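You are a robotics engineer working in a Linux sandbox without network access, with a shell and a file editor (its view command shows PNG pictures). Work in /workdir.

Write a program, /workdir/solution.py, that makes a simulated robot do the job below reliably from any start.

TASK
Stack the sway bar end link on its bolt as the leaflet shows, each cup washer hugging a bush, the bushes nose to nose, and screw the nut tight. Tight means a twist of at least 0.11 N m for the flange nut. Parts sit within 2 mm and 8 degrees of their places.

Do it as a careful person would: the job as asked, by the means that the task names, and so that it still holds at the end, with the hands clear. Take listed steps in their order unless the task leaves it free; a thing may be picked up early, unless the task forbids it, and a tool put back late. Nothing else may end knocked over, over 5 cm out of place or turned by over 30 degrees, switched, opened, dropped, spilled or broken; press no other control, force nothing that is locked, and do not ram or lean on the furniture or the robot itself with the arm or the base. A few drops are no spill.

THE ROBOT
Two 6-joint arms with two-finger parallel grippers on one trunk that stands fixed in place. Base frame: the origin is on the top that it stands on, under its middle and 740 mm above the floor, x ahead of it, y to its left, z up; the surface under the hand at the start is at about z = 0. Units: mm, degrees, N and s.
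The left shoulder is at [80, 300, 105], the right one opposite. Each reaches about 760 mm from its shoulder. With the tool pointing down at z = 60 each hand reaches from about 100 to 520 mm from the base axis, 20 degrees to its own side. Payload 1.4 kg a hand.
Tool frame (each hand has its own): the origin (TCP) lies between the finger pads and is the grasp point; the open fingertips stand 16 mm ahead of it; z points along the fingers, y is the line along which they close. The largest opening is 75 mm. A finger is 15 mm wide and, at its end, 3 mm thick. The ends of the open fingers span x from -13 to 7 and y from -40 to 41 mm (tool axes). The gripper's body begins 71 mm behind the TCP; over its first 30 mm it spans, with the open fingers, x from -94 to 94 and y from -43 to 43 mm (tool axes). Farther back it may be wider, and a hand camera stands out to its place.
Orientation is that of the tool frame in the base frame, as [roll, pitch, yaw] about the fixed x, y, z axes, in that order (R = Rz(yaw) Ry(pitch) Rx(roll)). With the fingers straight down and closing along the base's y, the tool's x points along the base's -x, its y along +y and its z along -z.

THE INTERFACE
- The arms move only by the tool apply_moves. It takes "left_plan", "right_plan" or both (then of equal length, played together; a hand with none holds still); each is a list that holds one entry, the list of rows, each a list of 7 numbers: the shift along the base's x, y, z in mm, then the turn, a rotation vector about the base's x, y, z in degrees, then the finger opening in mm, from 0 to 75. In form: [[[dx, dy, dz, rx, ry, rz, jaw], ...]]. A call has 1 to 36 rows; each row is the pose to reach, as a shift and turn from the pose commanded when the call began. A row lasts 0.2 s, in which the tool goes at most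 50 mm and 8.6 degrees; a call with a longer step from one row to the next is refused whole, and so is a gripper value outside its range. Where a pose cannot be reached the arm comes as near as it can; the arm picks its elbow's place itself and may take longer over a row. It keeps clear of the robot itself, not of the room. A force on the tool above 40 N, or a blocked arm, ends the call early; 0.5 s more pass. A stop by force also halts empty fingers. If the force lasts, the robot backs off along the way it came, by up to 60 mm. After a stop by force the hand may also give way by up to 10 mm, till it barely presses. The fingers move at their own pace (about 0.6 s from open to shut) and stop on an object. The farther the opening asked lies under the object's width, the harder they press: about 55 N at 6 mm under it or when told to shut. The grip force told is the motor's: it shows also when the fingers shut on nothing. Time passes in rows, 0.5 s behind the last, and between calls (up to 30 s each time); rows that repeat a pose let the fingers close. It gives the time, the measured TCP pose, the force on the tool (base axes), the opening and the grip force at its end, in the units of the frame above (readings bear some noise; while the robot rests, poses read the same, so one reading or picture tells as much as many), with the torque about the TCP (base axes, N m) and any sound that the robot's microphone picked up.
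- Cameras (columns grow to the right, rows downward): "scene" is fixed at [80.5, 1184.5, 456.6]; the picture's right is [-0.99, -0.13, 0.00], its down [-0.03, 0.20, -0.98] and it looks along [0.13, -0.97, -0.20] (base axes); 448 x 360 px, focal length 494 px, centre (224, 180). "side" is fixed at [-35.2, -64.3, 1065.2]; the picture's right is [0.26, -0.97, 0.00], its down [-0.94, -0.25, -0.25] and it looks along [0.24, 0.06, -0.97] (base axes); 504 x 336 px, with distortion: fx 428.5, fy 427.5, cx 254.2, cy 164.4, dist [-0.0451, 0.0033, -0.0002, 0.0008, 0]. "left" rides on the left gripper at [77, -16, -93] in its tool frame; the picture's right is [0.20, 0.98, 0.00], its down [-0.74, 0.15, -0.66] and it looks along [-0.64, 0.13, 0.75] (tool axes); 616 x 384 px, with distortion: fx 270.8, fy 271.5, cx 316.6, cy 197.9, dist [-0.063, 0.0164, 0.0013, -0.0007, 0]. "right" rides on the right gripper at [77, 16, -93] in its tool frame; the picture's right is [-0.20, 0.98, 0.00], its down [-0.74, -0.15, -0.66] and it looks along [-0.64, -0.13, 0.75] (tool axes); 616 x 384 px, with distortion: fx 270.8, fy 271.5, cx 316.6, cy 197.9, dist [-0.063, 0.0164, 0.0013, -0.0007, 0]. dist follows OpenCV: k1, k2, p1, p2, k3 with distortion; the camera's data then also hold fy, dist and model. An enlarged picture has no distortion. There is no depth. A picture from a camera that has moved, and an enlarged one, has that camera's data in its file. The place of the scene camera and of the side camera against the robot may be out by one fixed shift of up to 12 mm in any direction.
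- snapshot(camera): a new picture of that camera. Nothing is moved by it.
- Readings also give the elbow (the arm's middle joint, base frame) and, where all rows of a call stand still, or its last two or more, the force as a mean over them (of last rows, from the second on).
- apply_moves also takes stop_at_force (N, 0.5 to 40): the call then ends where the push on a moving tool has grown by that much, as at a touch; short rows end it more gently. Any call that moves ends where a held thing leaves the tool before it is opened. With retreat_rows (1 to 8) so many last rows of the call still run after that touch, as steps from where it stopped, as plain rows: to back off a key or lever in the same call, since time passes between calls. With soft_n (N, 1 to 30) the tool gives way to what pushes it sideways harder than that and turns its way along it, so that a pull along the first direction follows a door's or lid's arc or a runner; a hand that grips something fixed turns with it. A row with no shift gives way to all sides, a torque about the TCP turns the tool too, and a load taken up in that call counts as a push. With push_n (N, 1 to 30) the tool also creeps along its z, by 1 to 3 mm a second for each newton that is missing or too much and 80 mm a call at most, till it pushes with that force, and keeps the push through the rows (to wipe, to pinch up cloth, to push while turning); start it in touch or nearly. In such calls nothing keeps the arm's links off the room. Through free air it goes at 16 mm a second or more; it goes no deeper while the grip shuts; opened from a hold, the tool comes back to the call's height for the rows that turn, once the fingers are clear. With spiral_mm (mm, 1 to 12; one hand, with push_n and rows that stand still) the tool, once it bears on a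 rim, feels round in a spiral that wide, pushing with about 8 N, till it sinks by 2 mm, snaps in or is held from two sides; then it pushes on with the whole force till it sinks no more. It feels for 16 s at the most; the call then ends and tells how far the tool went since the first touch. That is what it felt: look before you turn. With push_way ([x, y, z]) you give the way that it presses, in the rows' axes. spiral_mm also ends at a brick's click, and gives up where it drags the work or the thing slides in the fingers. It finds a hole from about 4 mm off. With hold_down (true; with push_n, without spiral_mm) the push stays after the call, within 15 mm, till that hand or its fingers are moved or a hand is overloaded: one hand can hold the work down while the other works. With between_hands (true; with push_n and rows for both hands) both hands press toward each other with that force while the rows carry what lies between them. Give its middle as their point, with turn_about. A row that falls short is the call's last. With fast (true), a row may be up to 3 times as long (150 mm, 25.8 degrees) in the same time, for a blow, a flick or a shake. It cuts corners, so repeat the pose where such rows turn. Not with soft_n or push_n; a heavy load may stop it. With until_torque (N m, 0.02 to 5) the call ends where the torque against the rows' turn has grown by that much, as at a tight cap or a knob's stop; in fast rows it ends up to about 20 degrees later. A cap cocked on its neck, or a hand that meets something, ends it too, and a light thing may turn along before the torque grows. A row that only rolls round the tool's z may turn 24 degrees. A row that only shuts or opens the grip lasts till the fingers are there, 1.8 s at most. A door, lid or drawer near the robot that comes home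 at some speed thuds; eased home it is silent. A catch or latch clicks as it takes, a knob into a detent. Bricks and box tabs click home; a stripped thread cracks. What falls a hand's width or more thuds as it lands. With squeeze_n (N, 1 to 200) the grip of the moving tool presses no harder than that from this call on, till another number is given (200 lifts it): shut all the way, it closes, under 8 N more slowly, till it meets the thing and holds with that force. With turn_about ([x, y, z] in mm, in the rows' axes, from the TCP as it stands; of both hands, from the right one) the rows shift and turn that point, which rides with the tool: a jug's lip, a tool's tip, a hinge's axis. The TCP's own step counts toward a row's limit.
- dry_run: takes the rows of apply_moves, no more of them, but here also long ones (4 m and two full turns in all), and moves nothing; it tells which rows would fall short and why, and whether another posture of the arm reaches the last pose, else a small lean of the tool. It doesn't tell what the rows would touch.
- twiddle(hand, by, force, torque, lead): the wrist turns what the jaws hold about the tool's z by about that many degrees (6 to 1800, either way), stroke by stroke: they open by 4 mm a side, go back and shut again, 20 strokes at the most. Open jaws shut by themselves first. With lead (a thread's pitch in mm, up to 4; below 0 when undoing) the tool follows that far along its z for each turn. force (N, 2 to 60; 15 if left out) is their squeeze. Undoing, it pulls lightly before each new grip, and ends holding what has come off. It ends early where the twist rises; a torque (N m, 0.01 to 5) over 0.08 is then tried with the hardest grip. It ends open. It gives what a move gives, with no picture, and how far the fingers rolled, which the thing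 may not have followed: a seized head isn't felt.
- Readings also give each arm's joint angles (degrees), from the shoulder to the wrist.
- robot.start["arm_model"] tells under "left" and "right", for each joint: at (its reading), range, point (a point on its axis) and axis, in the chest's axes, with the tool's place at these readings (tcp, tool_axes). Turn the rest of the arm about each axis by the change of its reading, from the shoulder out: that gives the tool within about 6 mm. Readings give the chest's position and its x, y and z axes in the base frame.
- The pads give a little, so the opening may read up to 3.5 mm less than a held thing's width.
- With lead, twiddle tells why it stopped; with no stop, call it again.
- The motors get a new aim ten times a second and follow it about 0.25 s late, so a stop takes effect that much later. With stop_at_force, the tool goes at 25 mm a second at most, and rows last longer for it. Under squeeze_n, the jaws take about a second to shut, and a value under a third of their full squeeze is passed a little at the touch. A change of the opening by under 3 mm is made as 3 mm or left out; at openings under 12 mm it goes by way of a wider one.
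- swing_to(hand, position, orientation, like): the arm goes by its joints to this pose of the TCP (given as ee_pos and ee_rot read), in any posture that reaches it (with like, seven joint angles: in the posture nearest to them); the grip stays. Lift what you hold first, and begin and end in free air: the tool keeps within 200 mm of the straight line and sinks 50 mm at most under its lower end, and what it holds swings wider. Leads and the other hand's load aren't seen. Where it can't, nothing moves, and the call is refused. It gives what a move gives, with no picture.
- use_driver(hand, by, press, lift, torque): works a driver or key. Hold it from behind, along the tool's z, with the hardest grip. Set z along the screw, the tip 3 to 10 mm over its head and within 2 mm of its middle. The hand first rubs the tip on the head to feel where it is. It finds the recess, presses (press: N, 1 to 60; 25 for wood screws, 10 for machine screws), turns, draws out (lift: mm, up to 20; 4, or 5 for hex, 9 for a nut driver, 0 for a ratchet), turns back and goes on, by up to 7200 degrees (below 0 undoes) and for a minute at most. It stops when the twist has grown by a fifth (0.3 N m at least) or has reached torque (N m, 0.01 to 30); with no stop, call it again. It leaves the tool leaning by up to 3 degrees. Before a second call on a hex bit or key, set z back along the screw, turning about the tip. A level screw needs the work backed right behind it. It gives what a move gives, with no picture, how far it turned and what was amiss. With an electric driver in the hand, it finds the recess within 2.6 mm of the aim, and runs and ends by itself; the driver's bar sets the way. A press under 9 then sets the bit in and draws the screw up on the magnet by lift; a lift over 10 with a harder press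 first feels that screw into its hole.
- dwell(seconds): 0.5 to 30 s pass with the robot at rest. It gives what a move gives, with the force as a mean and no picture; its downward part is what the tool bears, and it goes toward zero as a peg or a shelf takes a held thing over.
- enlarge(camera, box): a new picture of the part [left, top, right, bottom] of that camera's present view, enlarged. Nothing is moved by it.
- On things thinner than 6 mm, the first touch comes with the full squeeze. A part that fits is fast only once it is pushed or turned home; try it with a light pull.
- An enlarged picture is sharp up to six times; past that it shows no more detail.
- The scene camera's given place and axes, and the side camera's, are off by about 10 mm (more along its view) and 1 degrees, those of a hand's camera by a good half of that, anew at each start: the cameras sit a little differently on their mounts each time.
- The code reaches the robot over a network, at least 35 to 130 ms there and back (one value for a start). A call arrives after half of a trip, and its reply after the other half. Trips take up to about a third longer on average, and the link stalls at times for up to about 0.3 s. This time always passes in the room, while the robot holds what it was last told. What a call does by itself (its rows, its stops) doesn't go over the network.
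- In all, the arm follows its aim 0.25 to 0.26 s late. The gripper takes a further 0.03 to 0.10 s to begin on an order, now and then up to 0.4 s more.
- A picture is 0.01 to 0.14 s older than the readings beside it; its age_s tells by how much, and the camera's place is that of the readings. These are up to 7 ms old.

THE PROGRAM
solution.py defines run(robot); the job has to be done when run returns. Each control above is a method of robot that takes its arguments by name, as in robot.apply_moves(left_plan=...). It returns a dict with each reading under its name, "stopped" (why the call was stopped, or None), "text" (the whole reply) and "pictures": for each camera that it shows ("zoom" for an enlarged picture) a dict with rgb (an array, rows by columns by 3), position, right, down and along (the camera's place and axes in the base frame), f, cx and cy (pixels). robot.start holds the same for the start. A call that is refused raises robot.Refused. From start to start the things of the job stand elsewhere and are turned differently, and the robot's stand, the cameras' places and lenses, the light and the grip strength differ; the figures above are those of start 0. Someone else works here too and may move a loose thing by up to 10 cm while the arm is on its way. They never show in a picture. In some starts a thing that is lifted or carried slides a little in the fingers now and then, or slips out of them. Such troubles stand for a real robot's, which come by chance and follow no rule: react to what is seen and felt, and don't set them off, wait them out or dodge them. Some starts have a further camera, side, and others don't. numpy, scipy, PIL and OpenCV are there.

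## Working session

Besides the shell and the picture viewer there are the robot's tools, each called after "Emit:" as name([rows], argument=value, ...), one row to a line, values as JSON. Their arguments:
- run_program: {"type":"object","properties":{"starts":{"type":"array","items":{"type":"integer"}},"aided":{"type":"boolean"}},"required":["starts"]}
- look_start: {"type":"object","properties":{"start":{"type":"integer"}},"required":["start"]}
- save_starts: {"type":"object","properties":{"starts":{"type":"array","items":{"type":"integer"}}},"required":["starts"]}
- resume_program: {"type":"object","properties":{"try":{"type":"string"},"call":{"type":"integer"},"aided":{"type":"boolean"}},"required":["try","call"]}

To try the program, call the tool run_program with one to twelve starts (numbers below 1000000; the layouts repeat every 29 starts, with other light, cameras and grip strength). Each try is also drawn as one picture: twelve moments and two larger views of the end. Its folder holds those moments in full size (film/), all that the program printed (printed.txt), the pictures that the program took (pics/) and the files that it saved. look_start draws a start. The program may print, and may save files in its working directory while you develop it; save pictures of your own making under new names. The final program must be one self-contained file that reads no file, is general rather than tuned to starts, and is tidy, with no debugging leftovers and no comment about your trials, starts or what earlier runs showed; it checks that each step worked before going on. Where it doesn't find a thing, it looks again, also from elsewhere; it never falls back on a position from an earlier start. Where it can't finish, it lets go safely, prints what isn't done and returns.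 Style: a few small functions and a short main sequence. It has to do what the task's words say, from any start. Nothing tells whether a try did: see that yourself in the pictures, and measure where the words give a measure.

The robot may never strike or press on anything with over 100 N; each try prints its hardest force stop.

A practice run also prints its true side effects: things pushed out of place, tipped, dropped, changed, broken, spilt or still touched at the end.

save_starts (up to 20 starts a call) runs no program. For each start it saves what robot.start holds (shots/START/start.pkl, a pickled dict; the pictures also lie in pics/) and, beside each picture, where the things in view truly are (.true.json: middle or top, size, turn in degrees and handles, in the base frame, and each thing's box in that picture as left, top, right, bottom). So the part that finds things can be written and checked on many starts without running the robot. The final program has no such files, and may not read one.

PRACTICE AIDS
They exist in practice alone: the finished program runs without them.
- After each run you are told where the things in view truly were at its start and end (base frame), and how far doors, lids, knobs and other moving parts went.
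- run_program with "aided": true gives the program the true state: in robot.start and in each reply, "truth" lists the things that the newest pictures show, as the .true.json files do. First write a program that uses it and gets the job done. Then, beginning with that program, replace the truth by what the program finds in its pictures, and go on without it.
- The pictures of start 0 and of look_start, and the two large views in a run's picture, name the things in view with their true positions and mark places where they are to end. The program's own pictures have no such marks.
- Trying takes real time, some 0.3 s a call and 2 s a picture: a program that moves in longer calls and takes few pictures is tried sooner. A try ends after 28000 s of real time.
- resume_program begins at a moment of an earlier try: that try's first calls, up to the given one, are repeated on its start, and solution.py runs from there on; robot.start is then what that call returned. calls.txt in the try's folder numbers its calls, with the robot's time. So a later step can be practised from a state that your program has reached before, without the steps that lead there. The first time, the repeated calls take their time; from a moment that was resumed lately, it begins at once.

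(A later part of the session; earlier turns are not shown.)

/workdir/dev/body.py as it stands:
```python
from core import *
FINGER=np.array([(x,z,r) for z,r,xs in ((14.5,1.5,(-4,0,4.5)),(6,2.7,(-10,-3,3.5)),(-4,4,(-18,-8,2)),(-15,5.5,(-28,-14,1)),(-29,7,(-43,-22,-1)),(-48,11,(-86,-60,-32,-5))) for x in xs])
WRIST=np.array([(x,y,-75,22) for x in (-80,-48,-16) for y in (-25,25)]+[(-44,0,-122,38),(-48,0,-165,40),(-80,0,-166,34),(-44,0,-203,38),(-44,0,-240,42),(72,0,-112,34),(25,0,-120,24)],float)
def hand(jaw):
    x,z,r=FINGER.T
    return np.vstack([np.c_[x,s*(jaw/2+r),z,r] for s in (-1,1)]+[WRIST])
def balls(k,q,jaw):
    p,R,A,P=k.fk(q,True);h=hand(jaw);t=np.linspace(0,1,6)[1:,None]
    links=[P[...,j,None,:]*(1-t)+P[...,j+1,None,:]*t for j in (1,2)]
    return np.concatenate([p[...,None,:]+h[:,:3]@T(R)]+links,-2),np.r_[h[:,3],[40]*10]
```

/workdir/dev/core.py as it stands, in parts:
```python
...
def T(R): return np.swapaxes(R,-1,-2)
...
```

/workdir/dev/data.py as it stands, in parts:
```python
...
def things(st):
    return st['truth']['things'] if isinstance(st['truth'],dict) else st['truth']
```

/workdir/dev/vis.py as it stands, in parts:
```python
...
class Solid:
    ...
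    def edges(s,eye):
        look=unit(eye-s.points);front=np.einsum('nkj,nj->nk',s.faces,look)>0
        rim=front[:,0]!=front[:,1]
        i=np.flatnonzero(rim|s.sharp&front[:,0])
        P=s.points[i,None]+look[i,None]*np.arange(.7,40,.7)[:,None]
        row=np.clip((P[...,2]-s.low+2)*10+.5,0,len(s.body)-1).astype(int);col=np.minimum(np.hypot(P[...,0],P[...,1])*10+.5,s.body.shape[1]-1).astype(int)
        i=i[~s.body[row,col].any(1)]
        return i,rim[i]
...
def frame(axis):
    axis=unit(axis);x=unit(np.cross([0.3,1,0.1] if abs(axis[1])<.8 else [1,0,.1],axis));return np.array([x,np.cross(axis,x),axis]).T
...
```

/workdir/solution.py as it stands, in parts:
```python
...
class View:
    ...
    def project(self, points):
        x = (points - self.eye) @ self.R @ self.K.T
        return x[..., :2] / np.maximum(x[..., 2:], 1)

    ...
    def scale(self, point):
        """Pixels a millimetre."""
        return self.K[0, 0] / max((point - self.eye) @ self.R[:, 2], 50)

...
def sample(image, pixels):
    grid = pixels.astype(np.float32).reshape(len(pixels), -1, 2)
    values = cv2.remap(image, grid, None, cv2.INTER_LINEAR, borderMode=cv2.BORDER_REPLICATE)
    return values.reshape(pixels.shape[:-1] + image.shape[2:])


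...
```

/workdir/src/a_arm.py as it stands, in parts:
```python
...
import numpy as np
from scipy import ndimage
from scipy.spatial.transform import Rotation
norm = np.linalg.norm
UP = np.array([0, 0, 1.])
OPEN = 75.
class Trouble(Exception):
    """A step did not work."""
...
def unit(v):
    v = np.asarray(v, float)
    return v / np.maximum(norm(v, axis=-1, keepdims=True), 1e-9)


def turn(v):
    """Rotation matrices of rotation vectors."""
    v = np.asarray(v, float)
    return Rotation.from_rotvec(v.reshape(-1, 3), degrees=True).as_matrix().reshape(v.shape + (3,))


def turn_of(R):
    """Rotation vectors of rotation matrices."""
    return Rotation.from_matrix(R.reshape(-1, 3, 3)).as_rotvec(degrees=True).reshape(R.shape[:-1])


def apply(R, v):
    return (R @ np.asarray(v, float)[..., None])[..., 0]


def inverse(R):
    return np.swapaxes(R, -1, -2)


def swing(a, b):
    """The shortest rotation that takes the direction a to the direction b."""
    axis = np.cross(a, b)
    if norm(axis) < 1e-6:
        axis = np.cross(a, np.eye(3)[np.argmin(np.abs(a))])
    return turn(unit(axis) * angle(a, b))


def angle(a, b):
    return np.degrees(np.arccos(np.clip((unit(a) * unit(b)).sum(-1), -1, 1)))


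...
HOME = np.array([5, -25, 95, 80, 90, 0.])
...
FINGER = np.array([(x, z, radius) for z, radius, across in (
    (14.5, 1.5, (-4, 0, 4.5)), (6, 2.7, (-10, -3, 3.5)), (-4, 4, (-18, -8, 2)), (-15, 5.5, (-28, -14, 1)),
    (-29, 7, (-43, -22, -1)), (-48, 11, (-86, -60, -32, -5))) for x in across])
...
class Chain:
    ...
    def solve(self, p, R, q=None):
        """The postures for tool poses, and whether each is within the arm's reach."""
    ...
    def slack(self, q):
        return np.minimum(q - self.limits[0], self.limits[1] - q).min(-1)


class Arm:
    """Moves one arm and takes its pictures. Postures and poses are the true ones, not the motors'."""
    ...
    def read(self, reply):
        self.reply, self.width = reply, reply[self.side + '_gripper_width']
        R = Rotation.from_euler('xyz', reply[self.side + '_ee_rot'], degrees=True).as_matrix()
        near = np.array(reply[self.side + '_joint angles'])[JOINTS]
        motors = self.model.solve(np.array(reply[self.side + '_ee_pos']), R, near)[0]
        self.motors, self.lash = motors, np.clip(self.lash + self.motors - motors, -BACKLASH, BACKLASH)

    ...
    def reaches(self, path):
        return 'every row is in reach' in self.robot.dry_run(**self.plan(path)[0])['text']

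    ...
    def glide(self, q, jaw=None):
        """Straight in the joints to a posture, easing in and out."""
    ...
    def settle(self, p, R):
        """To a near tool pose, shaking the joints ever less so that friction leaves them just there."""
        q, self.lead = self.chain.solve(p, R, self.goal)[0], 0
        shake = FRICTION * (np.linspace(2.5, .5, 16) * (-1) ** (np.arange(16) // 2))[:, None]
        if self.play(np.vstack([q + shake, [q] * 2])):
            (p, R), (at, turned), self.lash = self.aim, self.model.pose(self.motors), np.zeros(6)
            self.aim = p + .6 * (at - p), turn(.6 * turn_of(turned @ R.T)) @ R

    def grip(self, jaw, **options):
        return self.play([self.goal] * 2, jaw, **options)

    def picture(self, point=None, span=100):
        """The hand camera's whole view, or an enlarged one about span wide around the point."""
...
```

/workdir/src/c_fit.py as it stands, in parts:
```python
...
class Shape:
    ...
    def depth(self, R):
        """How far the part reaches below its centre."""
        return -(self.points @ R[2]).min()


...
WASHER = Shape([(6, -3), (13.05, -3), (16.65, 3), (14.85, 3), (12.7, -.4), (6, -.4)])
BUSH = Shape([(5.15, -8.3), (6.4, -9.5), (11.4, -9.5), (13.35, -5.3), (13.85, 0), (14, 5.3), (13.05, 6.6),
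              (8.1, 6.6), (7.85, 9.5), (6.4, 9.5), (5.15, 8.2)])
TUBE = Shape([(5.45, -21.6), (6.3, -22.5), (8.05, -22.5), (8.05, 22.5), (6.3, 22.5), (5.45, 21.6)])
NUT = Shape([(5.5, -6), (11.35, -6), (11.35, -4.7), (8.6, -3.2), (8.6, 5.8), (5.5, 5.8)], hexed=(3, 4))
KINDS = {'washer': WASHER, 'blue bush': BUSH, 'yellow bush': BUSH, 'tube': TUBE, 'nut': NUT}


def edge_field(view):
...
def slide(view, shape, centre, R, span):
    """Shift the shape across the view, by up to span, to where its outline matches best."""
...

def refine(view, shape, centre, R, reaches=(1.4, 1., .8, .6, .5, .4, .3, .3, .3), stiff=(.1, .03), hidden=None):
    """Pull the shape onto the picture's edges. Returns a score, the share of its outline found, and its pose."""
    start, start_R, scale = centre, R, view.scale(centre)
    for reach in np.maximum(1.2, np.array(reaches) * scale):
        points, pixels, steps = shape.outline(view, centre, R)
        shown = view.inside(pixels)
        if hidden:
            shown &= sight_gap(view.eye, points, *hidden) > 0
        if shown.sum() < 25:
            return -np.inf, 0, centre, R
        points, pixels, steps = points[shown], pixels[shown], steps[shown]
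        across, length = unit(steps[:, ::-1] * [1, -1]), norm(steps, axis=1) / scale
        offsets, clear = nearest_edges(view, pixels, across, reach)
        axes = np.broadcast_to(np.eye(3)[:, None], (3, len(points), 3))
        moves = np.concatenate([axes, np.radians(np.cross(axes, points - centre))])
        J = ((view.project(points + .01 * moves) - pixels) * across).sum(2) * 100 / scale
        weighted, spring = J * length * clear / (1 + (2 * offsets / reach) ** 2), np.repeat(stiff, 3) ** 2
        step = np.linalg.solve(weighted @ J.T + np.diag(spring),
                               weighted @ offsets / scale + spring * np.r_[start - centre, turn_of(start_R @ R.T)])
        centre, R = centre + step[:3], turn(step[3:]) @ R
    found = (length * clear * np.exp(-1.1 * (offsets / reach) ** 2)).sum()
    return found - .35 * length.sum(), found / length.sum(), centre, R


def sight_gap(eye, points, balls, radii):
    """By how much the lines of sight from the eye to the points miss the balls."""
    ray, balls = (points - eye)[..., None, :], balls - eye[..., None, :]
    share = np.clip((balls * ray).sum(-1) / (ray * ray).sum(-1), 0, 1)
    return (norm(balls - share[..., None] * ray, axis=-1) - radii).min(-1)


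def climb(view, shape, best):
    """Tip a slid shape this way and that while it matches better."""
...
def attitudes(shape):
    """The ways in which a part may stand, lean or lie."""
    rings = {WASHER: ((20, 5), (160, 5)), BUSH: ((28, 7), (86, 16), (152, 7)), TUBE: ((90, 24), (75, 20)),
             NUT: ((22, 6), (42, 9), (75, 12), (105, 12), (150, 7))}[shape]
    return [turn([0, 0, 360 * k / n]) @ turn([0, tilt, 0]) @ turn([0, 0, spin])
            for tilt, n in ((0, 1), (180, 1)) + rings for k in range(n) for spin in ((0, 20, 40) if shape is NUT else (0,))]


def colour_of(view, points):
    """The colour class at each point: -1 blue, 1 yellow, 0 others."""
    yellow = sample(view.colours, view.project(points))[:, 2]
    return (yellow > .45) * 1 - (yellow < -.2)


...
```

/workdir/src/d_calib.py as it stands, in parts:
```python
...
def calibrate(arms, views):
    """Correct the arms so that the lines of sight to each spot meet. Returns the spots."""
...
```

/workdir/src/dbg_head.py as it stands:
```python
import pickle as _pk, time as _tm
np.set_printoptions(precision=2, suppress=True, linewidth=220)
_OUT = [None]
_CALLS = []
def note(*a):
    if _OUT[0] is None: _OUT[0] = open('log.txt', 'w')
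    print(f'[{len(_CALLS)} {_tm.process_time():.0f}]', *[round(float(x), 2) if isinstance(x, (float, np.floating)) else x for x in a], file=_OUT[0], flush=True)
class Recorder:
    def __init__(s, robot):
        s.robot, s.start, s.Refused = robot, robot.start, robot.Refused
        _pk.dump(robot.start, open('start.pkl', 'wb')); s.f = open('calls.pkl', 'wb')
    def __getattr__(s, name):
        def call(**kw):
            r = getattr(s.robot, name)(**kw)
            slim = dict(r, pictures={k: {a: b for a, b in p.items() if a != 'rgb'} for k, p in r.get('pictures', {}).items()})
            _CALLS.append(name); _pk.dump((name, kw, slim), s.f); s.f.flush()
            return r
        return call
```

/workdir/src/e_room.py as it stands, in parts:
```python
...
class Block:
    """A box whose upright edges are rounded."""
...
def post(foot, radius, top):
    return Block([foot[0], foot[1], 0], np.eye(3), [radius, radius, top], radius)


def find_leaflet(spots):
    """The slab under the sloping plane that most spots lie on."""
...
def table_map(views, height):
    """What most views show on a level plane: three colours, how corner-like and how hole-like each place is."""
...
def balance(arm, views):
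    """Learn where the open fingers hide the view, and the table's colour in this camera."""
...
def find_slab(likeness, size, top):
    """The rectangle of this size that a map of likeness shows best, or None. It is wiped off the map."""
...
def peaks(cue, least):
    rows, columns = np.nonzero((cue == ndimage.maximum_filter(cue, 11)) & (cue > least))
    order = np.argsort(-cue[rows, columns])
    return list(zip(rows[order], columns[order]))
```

```bash
cd /workdir; python - <<'E'
s=open('src/c_fit.py').read()
s=s[:s.index('def colour_of')]
s+='''def tints(colours):
    """How far colours are past the limits for blue and for golden."""
    return -colours[..., 2] - .15, colours[..., 2] - .8 * colours[..., 1] - .17


def coloured_as(view, kind, points):
    """The share of the points that have the colour of this kind of part."""
    colours = sample(view.colours, view.project(points))
    blue, golden = tints(colours)
    return np.mean(blue > 0 if kind == 'blue bush' else np.abs(colours[:, 2]) < .15 if kind in METAL else golden > 0)


class Part:
    def __init__(self, kind, centre, R, share=1):
        self.kind, self.shape, self.centre, self.R, self.share = kind, KINDS[kind], centre, R, share

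    def gap(self, points):
        radius = self.shape.radius
        return Block(self.centre, self.R, [radius, radius, self.shape.half], radius).gap(points)

    def body(self):
        return self.centre + .9 * self.shape.points[norm(self.shape.points[:, :2], axis=1) > 7.5] @ self.R.T


def recognise(view, spot, kinds, span, support, hidden=None):
    """The part that shows best near the spot, or None. support tells between which heights a part may rest."""
    def rested(centre, R, shape):
        ray, height = centre - view.eye, np.clip(centre[2] - shape.depth(R), *support(centre, shape)) + shape.depth(R)
        return view.eye + ray * (height - view.eye[2]) / ray[2]

    fits = []
    for kind in kinds:
        shape = KINDS[kind]
        if coloured_as(view, kind, spot + np.mgrid[-span:span:15j, -span:span:15j, 0:1].reshape(3, -1).T) < .04:
            continue
        tries = [slide(view, shape, rested(spot, R, shape), R, span) for R in attitudes(shape)]
        tries.sort(key=lambda fit: -fit[0] * (1.15 if abs(fit[2][2, 2]) > .99 else 1))
        for match, centre, R in tries[:4]:
            if abs(R[2, 2]) < .99:
                match, centre, R = climb(view, shape, (match, centre, R))
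            centre, R = refine(view, shape, rested(centre, R, shape), R, hidden=hidden)[2:]
            score, share, centre, R = refine(view, shape, rested(centre, R, shape), R, FINE, (5, .03), hidden)
            part = Part(kind, centre, R, share)
            if share > .5 and coloured_as(view, kind, part.body()) > .55:
                fits.append((score * min(1, span / norm(centre - spot)) ** .5, part))
    return max(fits, key=first)[1] if fits else None


'''
s=s.replace("KINDS = {'washer': WASHER, 'blue bush': BUSH, 'yellow bush': BUSH, 'tube': TUBE, 'nut': NUT}","""KINDS = {'washer': WASHER, 'blue bush': BUSH, 'yellow bush': BUSH, 'tube': TUBE, 'nut': NUT}
METAL = ('tube', 'nut')
COARSE, FINE = (1.4, 1., .8, .6, .5, .4, .3, .3, .3), (.6, .4, .3, .3)""")
s=s.replace("reaches=(1.4, 1., .8, .6, .5, .4, .3, .3, .3), stiff=(.1, .03), hidden=None):\n    \"\"\"Pull the shape onto the picture's edges. Returns a score, the share of its outline found, and its pose.\"\"\"",
"reaches=COARSE, stiff=(.1, .03), hidden=None):\n    \"\"\"Pull the shape onto the picture's edges; stiff holds back its distance and its turn.\n\n    Returns a score, the share of its outline that was found, and its pose.\n    \"\"\"")
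s=s.replace("""    start, start_R, scale = centre, R, view.scale(centre)
""","""    start, start_R, scale, ray = centre, R, view.scale(centre), unit(centre - view.eye)
    spring = np.diag(np.repeat([.1, stiff[1]], 3) ** 2)
    spring[:3, :3] += np.outer(ray, ray) * stiff[0] ** 2
""")
s=s.replace("""        weighted, spring = J * length * clear / (1 + (2 * offsets / reach) ** 2), np.repeat(stiff, 3) ** 2
        step = np.linalg.solve(weighted @ J.T + np.diag(spring),
                               weighted @ offsets / scale + spring * np.r_[start - centre, turn_of(start_R @ R.T)])""","""        weighted = J * length * clear / (1 + (2 * offsets / reach) ** 2)
        step = np.linalg.solve(weighted @ J.T + spring,
                               weighted @ offsets / scale + spring @ np.r_[start - centre, turn_of(start_R @ R.T)])""")
s=s.replace("stiff=(.1, .03)","stiff=(0, .03)")
open('src/c_fit.py','w').write(s)
E
cat > src/f_bench.py <<'E'
# ---------------------------------------------------------------- moving among the things, and finding them

SURVEY = np.array([
    [30, -15, 85, 75, 80, 90], [20, -20, 100, 70, 75, 110], [15, 0, 90, 65, 45, 110], [-15, -25, 100, 82, 75, 110],
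    [50, -20, 90, 70, 115, 35], [40, -15, 110, 25, 135, -50], [5, -25, 100, 80, 120, -65], [10, -30, 105, 80, 135, -100],
    [20, -10, 95, 70, 135, -110], [60, -20, 95, 80, 115, -110], [10, 25, 35, 65, 50, -110], [0, -20, 110, 30, 40, -90],
    [-15, -25, 105, 60, 65, -25], [25, -25, 90, 80, 70, -25]], float)
ROAMING = np.array([[-60, -40, 15, -40, 30, -110], [100, 60, 130, 84, 150, 110]], float)
BOLT_HEIGHT = 188.
TABLE = Block([0, 0, -500], np.eye(3), [2000, 2000, 500])


class Bench:
    """The arms and all that is known to stand around them."""

    def __init__(self, robot):
        self.arms = left, right = [Arm(robot, side) for side in ('left', 'right')]
        left.other, right.other = right, left
        self.random = np.random.default_rng(0)
        self.fixed = [TABLE, post([0, 0], 35, 1000)] + [post(arm.chain.points[0], 45, 70) for arm in self.arms]
        self.slabs, self.walls, self.parts, self.stack = [], [], [], []

    def blocks(self):
        return self.fixed + self.slabs + self.walls + self.parts + self.stack + [self.bolt]

    def gap(self, arm, q, jaw=None, skip=(), others=()):
        """How far the arm keeps from everything in each posture; others are postures of the other arm."""
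        balls, radii = arm.balls(q, jaw)
        if arm.held:
            (p, R), shape = arm.chain.pose(q), arm.held.shape
            balls = np.concatenate([(p + R @ arm.held.centre)[..., None, :], balls], -2)
            radii = np.r_[np.hypot(shape.radius, shape.half), radii]
        gaps = np.min([block.gap(balls) for block in self.blocks() if block not in skip], 0)
        for other in others:
            centres, sizes = arm.other.balls(other)
            gaps = np.minimum(gaps, (distance.cdist(balls.reshape(-1, 3), centres) - sizes).min(1).reshape(gaps.shape))
        return (gaps - radii).min(-1)

    def clear(self, arm, a, b, ends):
        """Whether the straight way between two postures is free. Near its ends it may be as tight as they are."""
        path = np.linspace(a, b, int(np.abs(b - a).max() / 3) + 2)
        p = arm.chain.pose(path)[0]
        wanted = np.min([gap + .15 * norm(p - place, axis=1) for place, gap in ends], 0)
        return (self.gap(arm, path, others=[arm.other.q]) > np.minimum(wanted, 22) - 2).all()

    def travel(self, arm, goal):
        """To a posture, by way of others where something is in the way."""
        start = arm.goal
        ends = [(arm.chain.pose(q)[0], self.gap(arm, q, others=[arm.other.q])) for q in (start, goal)]
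        tucked = [np.r_[q[0], -25, 90, (q[3] + 80) / 2, q[4:]] for q in (start, goal)]
        vias = np.vstack([self.random.normal((start + goal) / 2 - [0, spread, spread / 2, 0, 0, 0], spread, (60, 6))
                          for spread in (6, 12, 25)])
        vias = vias[(arm.chain.slack(vias) > 3) & (self.gap(arm, vias, others=[arm.other.q]) > 25)]
        vias = vias[np.argsort((norm(vias - start, axis=1) + norm(vias - goal, axis=1)))]
        for stops in [[]] + [[via] for via in vias[:40]] + [tucked] + [[tucked[0], via] for via in vias[:20]] + [
                [via, tucked[1]] for via in vias[:20]]:
            legs = list(zip([start] + stops, stops + [goal]))
            if all(self.clear(arm, a, b, ends) for a, b in legs):
                if arm.reaches(np.vstack([np.linspace(a, b, 11)[1:] for a, b in legs])):
                    note('travel', arm.side, goal, len(stops), ends[0][1], ends[1][1])  # D
                    if all(arm.glide(b) for a, b in legs):
                        return
                    raise Trouble(f'the {arm.side} arm was stopped on its way')
                note('out of reach', stops, goal)  # D
        raise Trouble(f'no free way for the {arm.side} arm')

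    def choose(self, arm, cost, others=()):
        """A free posture of low cost, and that cost. The present one is preferred."""
        q = np.vstack([self.random.uniform(*ROAMING, (6000, 6)), self.random.normal(arm.goal, 15, (500, 6))])
        for spread in (10, 4, 0):
            q = np.vstack([arm.goal, np.clip(q, *ROAMING)])
            away = np.abs(q - arm.goal).max(1)
            costs = cost(q, False) + away / 100 + .3 * (away > 0)
            best = np.argsort(costs)[:250]
            q = q[best]
            gaps = self.gap(arm, q, others=[arm.other.q, *others])
            costs = cost(q, True) + away[best] / 100 + .3 * (away[best] > 0) + np.maximum(0, 35 - gaps) / 3
            q = q[np.argsort(costs)[:15]]
            if spread:
                q = np.vstack([q, self.random.normal(np.repeat(q, 80, 0), spread)])
        return q[0], costs.min()

    def sight(self, arm, q, point, slopes, thorough, others=()):
        """How badly the camera would show the point, which is best seen downward within these slopes."""
        eye, R = arm.eye(q)
        ray = point - eye
        x, far = apply(inverse(R), ray), norm(ray, axis=1)
        slope = np.degrees(np.arcsin(-ray[:, 2] / far))
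        pixels = x[:, :2] / np.maximum(x[:, 2:], 1) * arm.lens['f'] + [arm.lens['cx'], arm.lens['cy']]
        cost = np.maximum(0, np.abs(slope - np.mean(slopes)) - np.ptp(slopes) / 2) / 6 + np.abs(far - 220) / 130
        cost += np.maximum(0, np.abs(pixels - np.array(arm.mask.shape[::-1]) / 2) - [220, 135]).sum(1) / 25
        cost += 4 * sample(cv2.dilate(arm.mask, np.ones((41, 41))), pixels) + 4 * (far < 160)
        if thorough:
            line = point - unit(ray)[:, None] * np.linspace(28, far, 30).T[..., None]
            gaps = np.min([block.gap(line) for block in self.blocks() if block is not TABLE], (0, 2))
            cost += np.maximum(0, 12 - gaps) / 4
            for other in others:
                cost += np.maximum(0, 12 - sight_gap(eye, point, *arm.other.balls(other))) / 4
        return cost

    def look(self, point, slopes=(42, 62), span=130):
        """An enlarged picture of the point, by the empty hand that can best show it."""
        choices = [(arm, *self.choose(arm, lambda q, thorough: self.sight(arm, q, point, slopes, thorough, [arm.other.q])))
                   for arm in self.arms if not arm.held]
        arm, q, cost = min(choices, key=lambda choice: choice[2])
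        note('look', point, arm.side, cost)  # D
        if np.abs(q - arm.goal).max() > 0:
            self.travel(arm, q)
        return arm.picture(point, span)

    def support(self, centre, shape):
        """The lowest and the highest level on which a part may rest there."""
        gaps = [(slab.gap(centre * [1, 1, 0]), slab.half[2]) for slab in self.slabs]
        top = max([height for gap, height in gaps if gap < 15], default=0)
        if top and shape is WASHER:
            return 0, top + 14
        return top * any(gap < 0 for gap, _ in gaps) - 3, top + 3

    def survey(self):
        """Look all over the table, learn the arms' errors from that, and find the things."""
        for arm in self.arms:
            arm.glide(np.r_[arm.goal[0], -15, 90, 82, arm.goal[4:]], OPEN)
            arm.glide(HOME)
        views = []
        for arm in self.arms:
            views += [arm.picture() for q in SURVEY if arm.glide(q)]
            arm.glide(HOME)
        self.leaflet = find_leaflet(calibrate(self.arms, views))
        for arm in self.arms:
            arm.goal = arm.chain.solve(*arm.chain.pose(arm.goal), arm.goal)[0]
            balance(arm, [view for view in views if view.arm is arm])
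        self.fixed.append(self.leaflet)
        self.map_out(views)

    def map_out(self, views):
        """Find the boards, the bolt's plate and, looking closer at each likely spot, the parts."""
        maps = {height: table_map(views, height) for height in (10, 23, 45, 55)}
        aside = (GRID - self.leaflet.centre) @ self.leaflet.R
        free = ((aside[..., 2] > 22) | (np.abs(aside[..., 0]) > 230)) & (GRID[..., 0] > 104)
        for arm in self.arms:
            free &= norm((GRID - arm.chain.points[0])[..., :2], axis=2) > 85
        if not self.slabs:
            self.plate = find_slab(np.clip(-maps[10][..., 0] / .6, 0, 1) * free, (112, 70), 8)
            if not self.plate:
                raise Trouble("the bolt's plate was not found")
            self.tip = self.plate.centre + BOLT_HEIGHT * UP
            self.bolt = post(self.tip, 6, BOLT_HEIGHT)
            self.fixed.append(Block(self.plate.centre, self.plate.R, [23, 23, 46]))
        free &= (np.abs(GRID[..., 1] - self.tip[1]) < 560) & (norm(GRID - self.plate.centre, axis=2) > 24)
        wood = np.clip(maps[10][..., 2] / .25, 0, 1) * free
        self.slabs = [slab for slab in (self.plate, find_slab(wood, (180, 116), 12), find_slab(wood, (180, 116), 12)) if slab]
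        colour = cv2.GaussianBlur(np.clip(np.maximum(*tints(maps[23])) * 10, 0, 1), (0, 0), 4.5) * free
        coloured = [GRID[at] + 20 * UP for at in peaks(colour, .15)]
        metal = np.array([maps[10][..., 3], maps[23][..., 3], maps[45][..., 4], maps[55][..., 4]])
        screws = np.array([[44, 23, 0], [44, -23, 0], [-44, 23, 0], [-44, -23, 0]]) @ self.plate.R.T + self.plate.centre
        for spot, radius in [(spot, 22) for spot in coloured] + [(screw, 12) for screw in screws]:
            free &= norm((GRID - spot)[..., :2], axis=2) > radius
        metal = [GRID[at] + [8, 18, 23, 35][metal[:, at[0], at[1]].argmax()] * UP for at in peaks(metal.max(0) * free, .3)]
        ys = [spot[1] for spot in coloured + metal[:2]]
        self.walls = [Block([0, side * (1000 + max(450, max(side * y for y in ys) + 170)), 0], np.eye(3), [2000, 1000, 2000])
                      for side in (-1, 1)]
        note('map', self.tip, [b.centre for b in self.slabs], len(coloured), len(metal))  # D
        self.parts = []
        for spots, kinds in ((coloured[:12], ('washer', 'blue bush', 'yellow bush')), (metal[:20], METAL)):
            for spot in spots:
                wanted = [kind for kind in kinds if self.lacks(kind)]
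                if wanted and all(part.gap(spot) > 3 for part in self.parts):
                    view = self.look(spot)
                    part = recognise(view, spot, wanted, 26 if kinds is METAL else 14, self.support)
                    keep('find', view, part, spot=spot)  # D
                    if part and all(other.gap(part.centre) > 0 for other in self.parts):
                        self.parts.append(part)

    def lacks(self, kind):
        known = [part for part in self.parts + self.stack if part.kind == kind and part.share > .6]
        return len(known) < sum(kind == wanted for wanted, _ in ORDER)


E
cat > src/g_job.py <<'E'
# ---------------------------------------------------------------- the job

# The leaflet's order from the bolt's head up: each part's kind, and whether its cup or nose points up (1) or down (-1).
ORDER = [('washer', 1), ('blue bush', 1), ('blue bush', -1), ('washer', -1), ('tube', 1),
         ('washer', 1), ('yellow bush', 1), ('yellow bush', -1), ('washer', -1), ('nut', 1)]
# For each shape: the width between the fingers, and where they hold it: the height on the part, the point of the hand.
HOLDS = {WASHER: (33.3, 2.7, [-1, 0, 9]), BUSH: (28, 2.5, [-1, 0, 9]), TUBE: (16, 10, [-1.5, 0, 7]), NUT: (17, 3.7, [0, 0, 12])}
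DOWN = np.diag([-1., 1, -1])
HOVER = 7.


def leaning(yaw, lean):
    """The tool's turns for fingers that point down but for a lean toward the yaw."""
    yaw, lean = np.broadcast_arrays(yaw, lean)
    return turn(yaw[..., None] * UP) @ turn(lean[..., None] * [0, -1, 0]) @ DOWN


def ease(arm, q, reached):
    """A cost for postures, which grows near the joints' stops and with a folded elbow."""
    return np.where(reached, np.maximum(0, 12 - arm.chain.slack(q)) / 12 + np.maximum(0, q[..., 2] - 130) / 10, np.inf)


def at_bolt(bench, arm, leans, rise):
    """For each lean of the hand on an upright part: a cost, and the best yaw to bring it to the bolt with."""
    toward = bench.tip - arm.chain.points[0]
    aside = np.arange(-75, 76, 15.)[:, None]
    yaws = np.degrees(np.arctan2(toward[1], toward[0])) + aside
    R = leaning(yaws, leans)
    cost = np.abs(aside) / 60 + np.abs(leans - 28) / 20
    for height in (rise + 35, rise + HOVER, -20):
        q, reached = arm.chain.solve(bench.tip + height * UP - R @ [0, 0, 9], R)
        gaps = bench.gap(arm, q, 45, skip=[bench.bolt] + bench.stack)
        cost = cost + ease(arm, q, reached & (gaps > 8)) / 2
    return cost.min(0), yaws[cost.argmin(0), 0]


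class Grasp:
    """A way for an arm to hold a part: the tool's pose in the part's axes, and the opening to come with."""

    def __init__(self, arm, part, way, p, R, jaw):
        self.arm, self.part, self.way, self.p, self.R, self.jaw = arm, part, way, p, R, jaw

    def pose(self, back=0):
        R = self.part.R @ self.R
        return self.part.centre + self.part.R @ self.p - back * R[:, 2], R


def grasps(bench, arm, part, way, leans, lean_costs):
    """The best ways to pick a part up whose axis, times way, is to point up. Each comes with its cost and lean."""
    width, height, point = HOLDS[part.shape]
    spins = np.arange(0, 360, 60. if part.shape is NUT else 10) + 30
    k, spin = [grid.ravel() for grid in np.meshgrid(np.flatnonzero(np.isfinite(lean_costs)), spins)]
    R = np.diag([1, way, way]) @ leaning(spin, leans[k])
    p = height * UP * (way if part.shape is TUBE else 1) - R @ point
    keep = (part.R @ R)[:, 2, 2] < -.5
    k, p, R = k[keep], p[keep], R[keep]
    if not len(k):
        return []
    at, turned = part.centre + p @ part.R.T, part.R @ R
    cost, found = lean_costs[k], []
    qs, reached = arm.chain.solve(np.array([at, at - 15 * turned[..., 2], at - 40 * turned[..., 2], at + 40 * UP]), turned)
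    cost = cost + ease(arm, qs, reached).mean(0)
    good = np.flatnonzero(np.isfinite(cost))
    for jaw, tight in ((width + 14, 0), (width + 7, .7)):
        gaps = bench.gap(arm, qs[:, good], jaw, skip=[part, TABLE]).min(0)
        balls, radii = arm.balls(qs[0, good], jaw)
        floor = (balls[..., 2] - radii).min(1) - min(0, part.centre[2] - part.shape.depth(part.R))
        for i, gap, low in zip(good, gaps, floor):
            if gap > -2 and low > 0:
                found.append((cost[i] + tight + max(0, 10 - gap) ** 2 / 40 + max(0, 3 - low) / 3,
                              Grasp(arm, part, way, p[i], R[i], jaw), k[i]))
    return found


def plan(bench, kind, way):
    """The best grasp on a part of this kind that also lets the hand bring it over the bolt, and the yaw there."""
    leans, found, shape = np.arange(-20, 111, 5.), [], KINDS[kind]
    for arm in bench.arms:
        costs, yaws = at_bolt(bench, arm, leans, shape.half + HOLDS[shape][1] * way)
        for part in bench.parts:
            if part.kind == kind:
                for its_way in (1, -1) if shape is TUBE else (way,):
                    found += [(cost - part.share, grasp, yaws[k]) for cost, grasp, k in grasps(bench, arm, part, its_way, leans, costs)]
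    refused = []
    for cost, grasp, yaw in sorted(found, key=first):
        arm = grasp.arm
        q = arm.chain.solve(*grasp.pose())[0]
        if len(refused) < 25 and all(np.abs(q - bad).max() > 8 for bad in refused):
            before = arm.chain.solve(*grasp.pose(40), q)[0]
            if arm.reaches(np.vstack([np.linspace(arm.goal, HOME, 8), np.linspace(HOME, before, 12), np.linspace(before, q, 4)])):
                note('plan', kind, way, arm.side, cost, grasp.part.centre, q, grasp.jaw, yaw, angle(-grasp.R[:, 2] * grasp.way, UP))  # D
                return grasp, yaw
            refused.append(q)
    raise Trouble(f'no way to take the {kind}')


def upright(grasp, yaw):
    """The turn that the grasped part has over the bolt."""
    R = np.diag([1, grasp.way, grasp.way])
    y = R @ grasp.R[:, 1]
    return turn((yaw + 90 - np.degrees(np.arctan2(y[1], y[0]))) * UP) @ R


def stand_by(bench, arm, postures, over):
    """Bring the other arm out of the way of these postures, to where it sees the bolt's tip from the side."""
    helper, along = arm.other, unit((bench.tip - arm.eye(over)[0])[:2])

    def cost(q, thorough):
        across = np.abs(unit((bench.tip - helper.eye(q)[0])[:, :2]) @ along)
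        return bench.sight(helper, q, bench.tip, (5, 20), thorough) + 6 * np.maximum(0, across - .3)

    q, value = bench.choose(helper, cost, postures)
    note('stand by', q, value)  # D
    if np.abs(q - helper.goal).max() > 0:
        bench.travel(helper, q)


def hidden_by(arm):
    balls, radii = arm.balls(arm.q, arm.width)
    fingers = balls[:2 * len(FINGER)].reshape(2, -1, 3)
    return np.vstack([balls, *((fingers[:, 1:] + fingers[:, :-1]) / 2)]), np.r_[radii + 1, np.tile(FINGER[1:, 2] + 1, 2)]


def pick(bench, grasp):
    """Look at the part from close by, grip it and lift it."""
    arm, part = grasp.arm, grasp.part
    arm.grip(grasp.jaw)
    bench.travel(arm, arm.chain.solve(*grasp.pose(40))[0])
    view = arm.picture(part.centre, 110)
    _, centre, R = slide(view, part.shape, part.centre, part.R, 10)
    _, share, centre, R = refine(view, part.shape, centre, R, hidden=hidden_by(arm))
    keep('before', view, Part(part.kind, centre, R, share), was=part.centre)  # D
    if share < .5:
        raise Trouble(f'the {part.kind} is not where it was')
    part.centre, part.R = centre, R if part.shape is NUT else swing(part.R[:, 2], R[:, 2]) @ part.R
    arm.settle(*grasp.pose(22))
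    arm.line(*grasp.pose())
    note('at', arm.pose[0] - grasp.pose()[0], arm.reply[arm.side + '_ft_force'])  # D
    arm.grip(0)
    note('gripped', arm.width, arm.reply[arm.side + '_grasp_force'], arm.pose[0] - grasp.pose()[0], arm.reply[arm.side + '_ft_force'])  # D
    p, R = arm.pose
    arm.held = Part(part.kind, (part.centre - p) @ R * [1, 0, 1], R.T @ part.R)
    bench.parts.remove(part)
    p, R = grasp.pose()
    arm.line(p + 40 * UP, R, 8)
    note('lifted', arm.width)  # D


def in_hand(arm, view=None):
    """The held part as the view shows it, in the base frame."""
    (p, R), held = arm.pose, arm.held
    centre, R = p + R @ held.centre, R @ held.R
    view = view or arm.picture(centre, 100)
    _, centre, R = slide(view, held.shape, centre, R, 4)
    _, share, centre, R = refine(view, held.shape, centre, R, hidden=hidden_by(arm))
    keep('held', view, Part(held.kind, centre, R, share), tool=arm.pose, width=arm.width)  # D
    return Part(held.kind, centre, R, share)


def stack(bench, kind, way):
    grasp, yaw = plan(bench, kind, way)
    arm, shape = grasp.arm, KINDS[kind]
    R = upright(grasp, yaw)
    over = arm.chain.solve(bench.tip + (shape.half + 35) * UP + R @ grasp.p, R @ grasp.R)[0]
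    low = arm.chain.solve(bench.tip - 50 * UP, R @ grasp.R, over)[0]
    taking = arm.chain.solve(*grasp.pose(20))[0]
    stand_by(bench, arm, [low, *np.linspace(over, taking, 4), (arm.goal + taking) / 2], over)
    pick(bench, grasp)
    bench.travel(arm, over)
    seen, (p, turned) = in_hand(arm), arm.pose
    note('in hand', (seen.centre - p) @ turned, arm.held.centre, angle(seen.R[:, 2], turned @ arm.held.R[:, 2]))  # D
    arm.held = held = Part(kind, (seen.centre - p) @ turned, turned.T @ seen.R)
    R = arm.chain.pose(over)[1]
    R = swing(R @ held.R[:, 2] * grasp.way, UP) @ R
    p = bench.tip + (shape.half + HOVER + 3) * UP - R @ held.centre
    arm.line(p, R, 6)
    arm.settle(p, R)
    for camera in (arm, arm.other):
        view = camera.picture(bench.tip + 5 * UP, 130)
        in_hand(arm, view)
        keep('bolt', view, None, tip=bench.tip)  # D
    arm.line(p + 20 * UP, R, 6)
    return arm, grasp
E
cat > src/x_exp.py <<'E'
def run(robot):
    robot = Recorder(robot); bench = Bench(robot); bench.survey()
    for kind, way in [ORDER[i] for i in (0, 1, 3, 4, 7, 9)]:
      try:
        arm, grasp = stack(bench, kind, way)
        bench.travel(arm, arm.chain.solve(grasp.pose()[0] + 40 * UP, grasp.pose()[1])[0]); arm.held = None
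        arm.settle(grasp.pose()[0] + 22 * UP, grasp.pose()[1]); arm.line(grasp.pose()[0] + UP, grasp.pose()[1]); arm.grip(grasp.jaw); arm.line(*grasp.pose(40), 8); bench.parts.append(grasp.part)
      except Trouble as e:
        note('TROUBLE', e)
        if any(a.held for a in bench.arms): break
E
cat >> src/dbg_head.py <<'E'
_KEPT = [None]
def keep(tag, view, part, **more):
    if _KEPT[0] is None: _KEPT[0] = open('kept.pkl', 'wb')
    if part is not None: note(tag, part.kind, part.centre, part.R[:, 2], part.share)
    elif tag != 'bolt': note(tag, None)
    _pk.dump(dict(more, tag=tag, call=len(_CALLS), side=view.arm.side, png=cv2.imencode('.png', view.rgb)[1], K=view.K, eye=view.eye, R=view.R, tint=view.arm.tint, part=part and (part.kind, part.centre, part.R, part.share)), _KEPT[0]); _KEPT[0].flush()
E
sed -i 's/^from scipy import ndimage/from scipy import ndimage\nfrom scipy.spatial import distance/' src/a_arm.py
sed -i 's/keep = (part.R @ R)/downward = (part.R @ R)/; s/k\[keep\], p\[keep\], R\[keep\]/k[downward], p[downward], R[downward]/' src/g_job.py
cat > build.sh <<'E'
cd /workdir; cat src/[a-w]_*.py > /tmp/body.py; cat /tmp/body.py src/dbg_head.py ${1:-src/x_exp.py} > solution.py; python -m pyflakes solution.py 2>/dev/null; python -c "import ast;ast.parse(open('solution.py').read())"
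E
sh build.sh; ls src
```

```text
a_arm.py
b_view.py
c_fit.py
d_calib.py
dbg_head.py
e_room.py
f_bench.py
g_job.py
x_exp.py
```

Emit:
run_program(starts=[3,10])

```text
start 3: the program ran to its end; ended at 260 s after 196 calls; force stops 0; side effects: none; picture: runs/011_start3/film.png
truly, at the start (base frame, mm): cup washer middle [200.0, 139.0, 27.0], turned -114.0 degrees; blue link bush middle [393.0, -49.0, 10.0], turned -165.0 degrees; blue link bush middle [287.0, -267.0, 22.0], turned -77.0 degrees; cup washer middle [175.0, 84.0, 24.0], turned -114.0 degrees; spacer tube middle [373.0, 5.0, 23.0], turned -18.0 degrees; cup washer middle [226.0, 61.0, 27.0], turned -114.0 degrees; yellow link bush middle [327.0, -381.0, 10.0], turned -126.0 degrees; yellow link bush middle [341.0, -254.0, 22.0], turned -77.0 degrees; cup washer middle [251.0, 116.0, 24.0], turned -114.0 degrees; flange nut middle [375.0, 349.0, 6.0], turned -11.0 degrees; bush board middle [301.0, -202.0, 11.0], turned -77.0 degrees; end link leaflet middle [571.0, -64.0, 133.0], turned -87.0 degrees; washer board middle [201.0, 72.0, 15.0], turned -114.0 degrees
truly, at the end (base frame, mm): cup washer middle [200.0, 139.0, 27.0], turned -114.0 degrees; blue link bush middle [393.0, -49.0, 10.0], turned -165.0 degrees; blue link bush middle [287.0, -267.0, 22.0], turned -77.0 degrees; cup washer middle [175.0, 84.0, 24.0], turned -114.0 degrees; spacer tube middle [373.0, 5.0, 23.0], turned -18.0 degrees; cup washer middle [226.0, 61.0, 27.0], turned -114.0 degrees; yellow link bush middle [327.0, -381.0, 10.0], turned -126.0 degrees; yellow link bush middle [341.0, -254.0, 22.0], turned -77.0 degrees; cup washer middle [251.0, 116.0, 24.0], turned -114.0 degrees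; flange nut middle [375.0, 349.0, 6.0], turned -11.0 degrees; bush board middle [301.0, -202.0, 11.0], turned -77.0 degrees; end link leaflet middle [571.0, -64.0, 133.0], turned -87.0 degrees; washer board middle [201.0, 72.0, 15.0], turned -114.0 degrees

start 10: the program ran to its end; ended at 262 s after 182 calls; force stops 0; side effects: none; picture: runs/011_start10/film.png
truly, at the start (base frame, mm): cup washer middle [284.0, 197.0, 27.0], turned -126.0 degrees; blue link bush middle [216.0, -160.0, 10.0], turned -87.0 degrees; blue link bush middle [274.0, -357.0, 22.0], turned -100.0 degrees; cup washer middle [249.0, 148.0, 24.0], turned -126.0 degrees; spacer tube middle [418.0, -7.0, 23.0], turned 13.0 degrees; cup washer middle [294.0, 115.0, 27.0], turned -126.0 degrees; yellow link bush middle [378.0, -28.0, 10.0], turned -175.0 degrees; yellow link bush middle [329.0, -367.0, 22.0], turned -100.0 degrees; cup washer middle [330.0, 164.0, 24.0], turned -126.0 degrees; flange nut middle [206.0, -94.0, 6.0], turned 172.0 degrees; bush board middle [313.0, -303.0, 11.0], turned -100.0 degrees; washer board middle [272.0, 132.0, 15.0], turned -126.0 degrees; end link leaflet middle [585.0, 84.0, 133.0], turned -83.0 degrees
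truly, at the end (base frame, mm): cup washer middle [284.0, 197.0, 27.0], turned -126.0 degrees; blue link bush middle [216.0, -160.0, 10.0], turned -87.0 degrees; blue link bush middle [274.0, -357.0, 22.0], turned -100.0 degrees; cup washer middle [249.0, 148.0, 24.0], turned -126.0 degrees; spacer tube middle [418.0, -7.0, 23.0], turned 13.0 degrees; cup washer middle [294.0, 115.0, 27.0], turned -126.0 degrees; yellow link bush middle [378.0, -28.0, 10.0], turned -175.0 degrees; yellow link bush middle [329.0, -367.0, 22.0], turned -100.0 degrees; cup washer middle [330.0, 164.0, 24.0], turned -126.0 degrees; flange nut middle [206.0, -94.0, 6.0], turned 172.0 degrees; washer board middle [272.0, 132.0, 15.0], turned -126.0 degrees; bush board middle [313.0, -303.0, 11.0], turned -100.0 degrees; end link leaflet middle [585.0, 84.0, 133.0], turned -83.0 degrees
```

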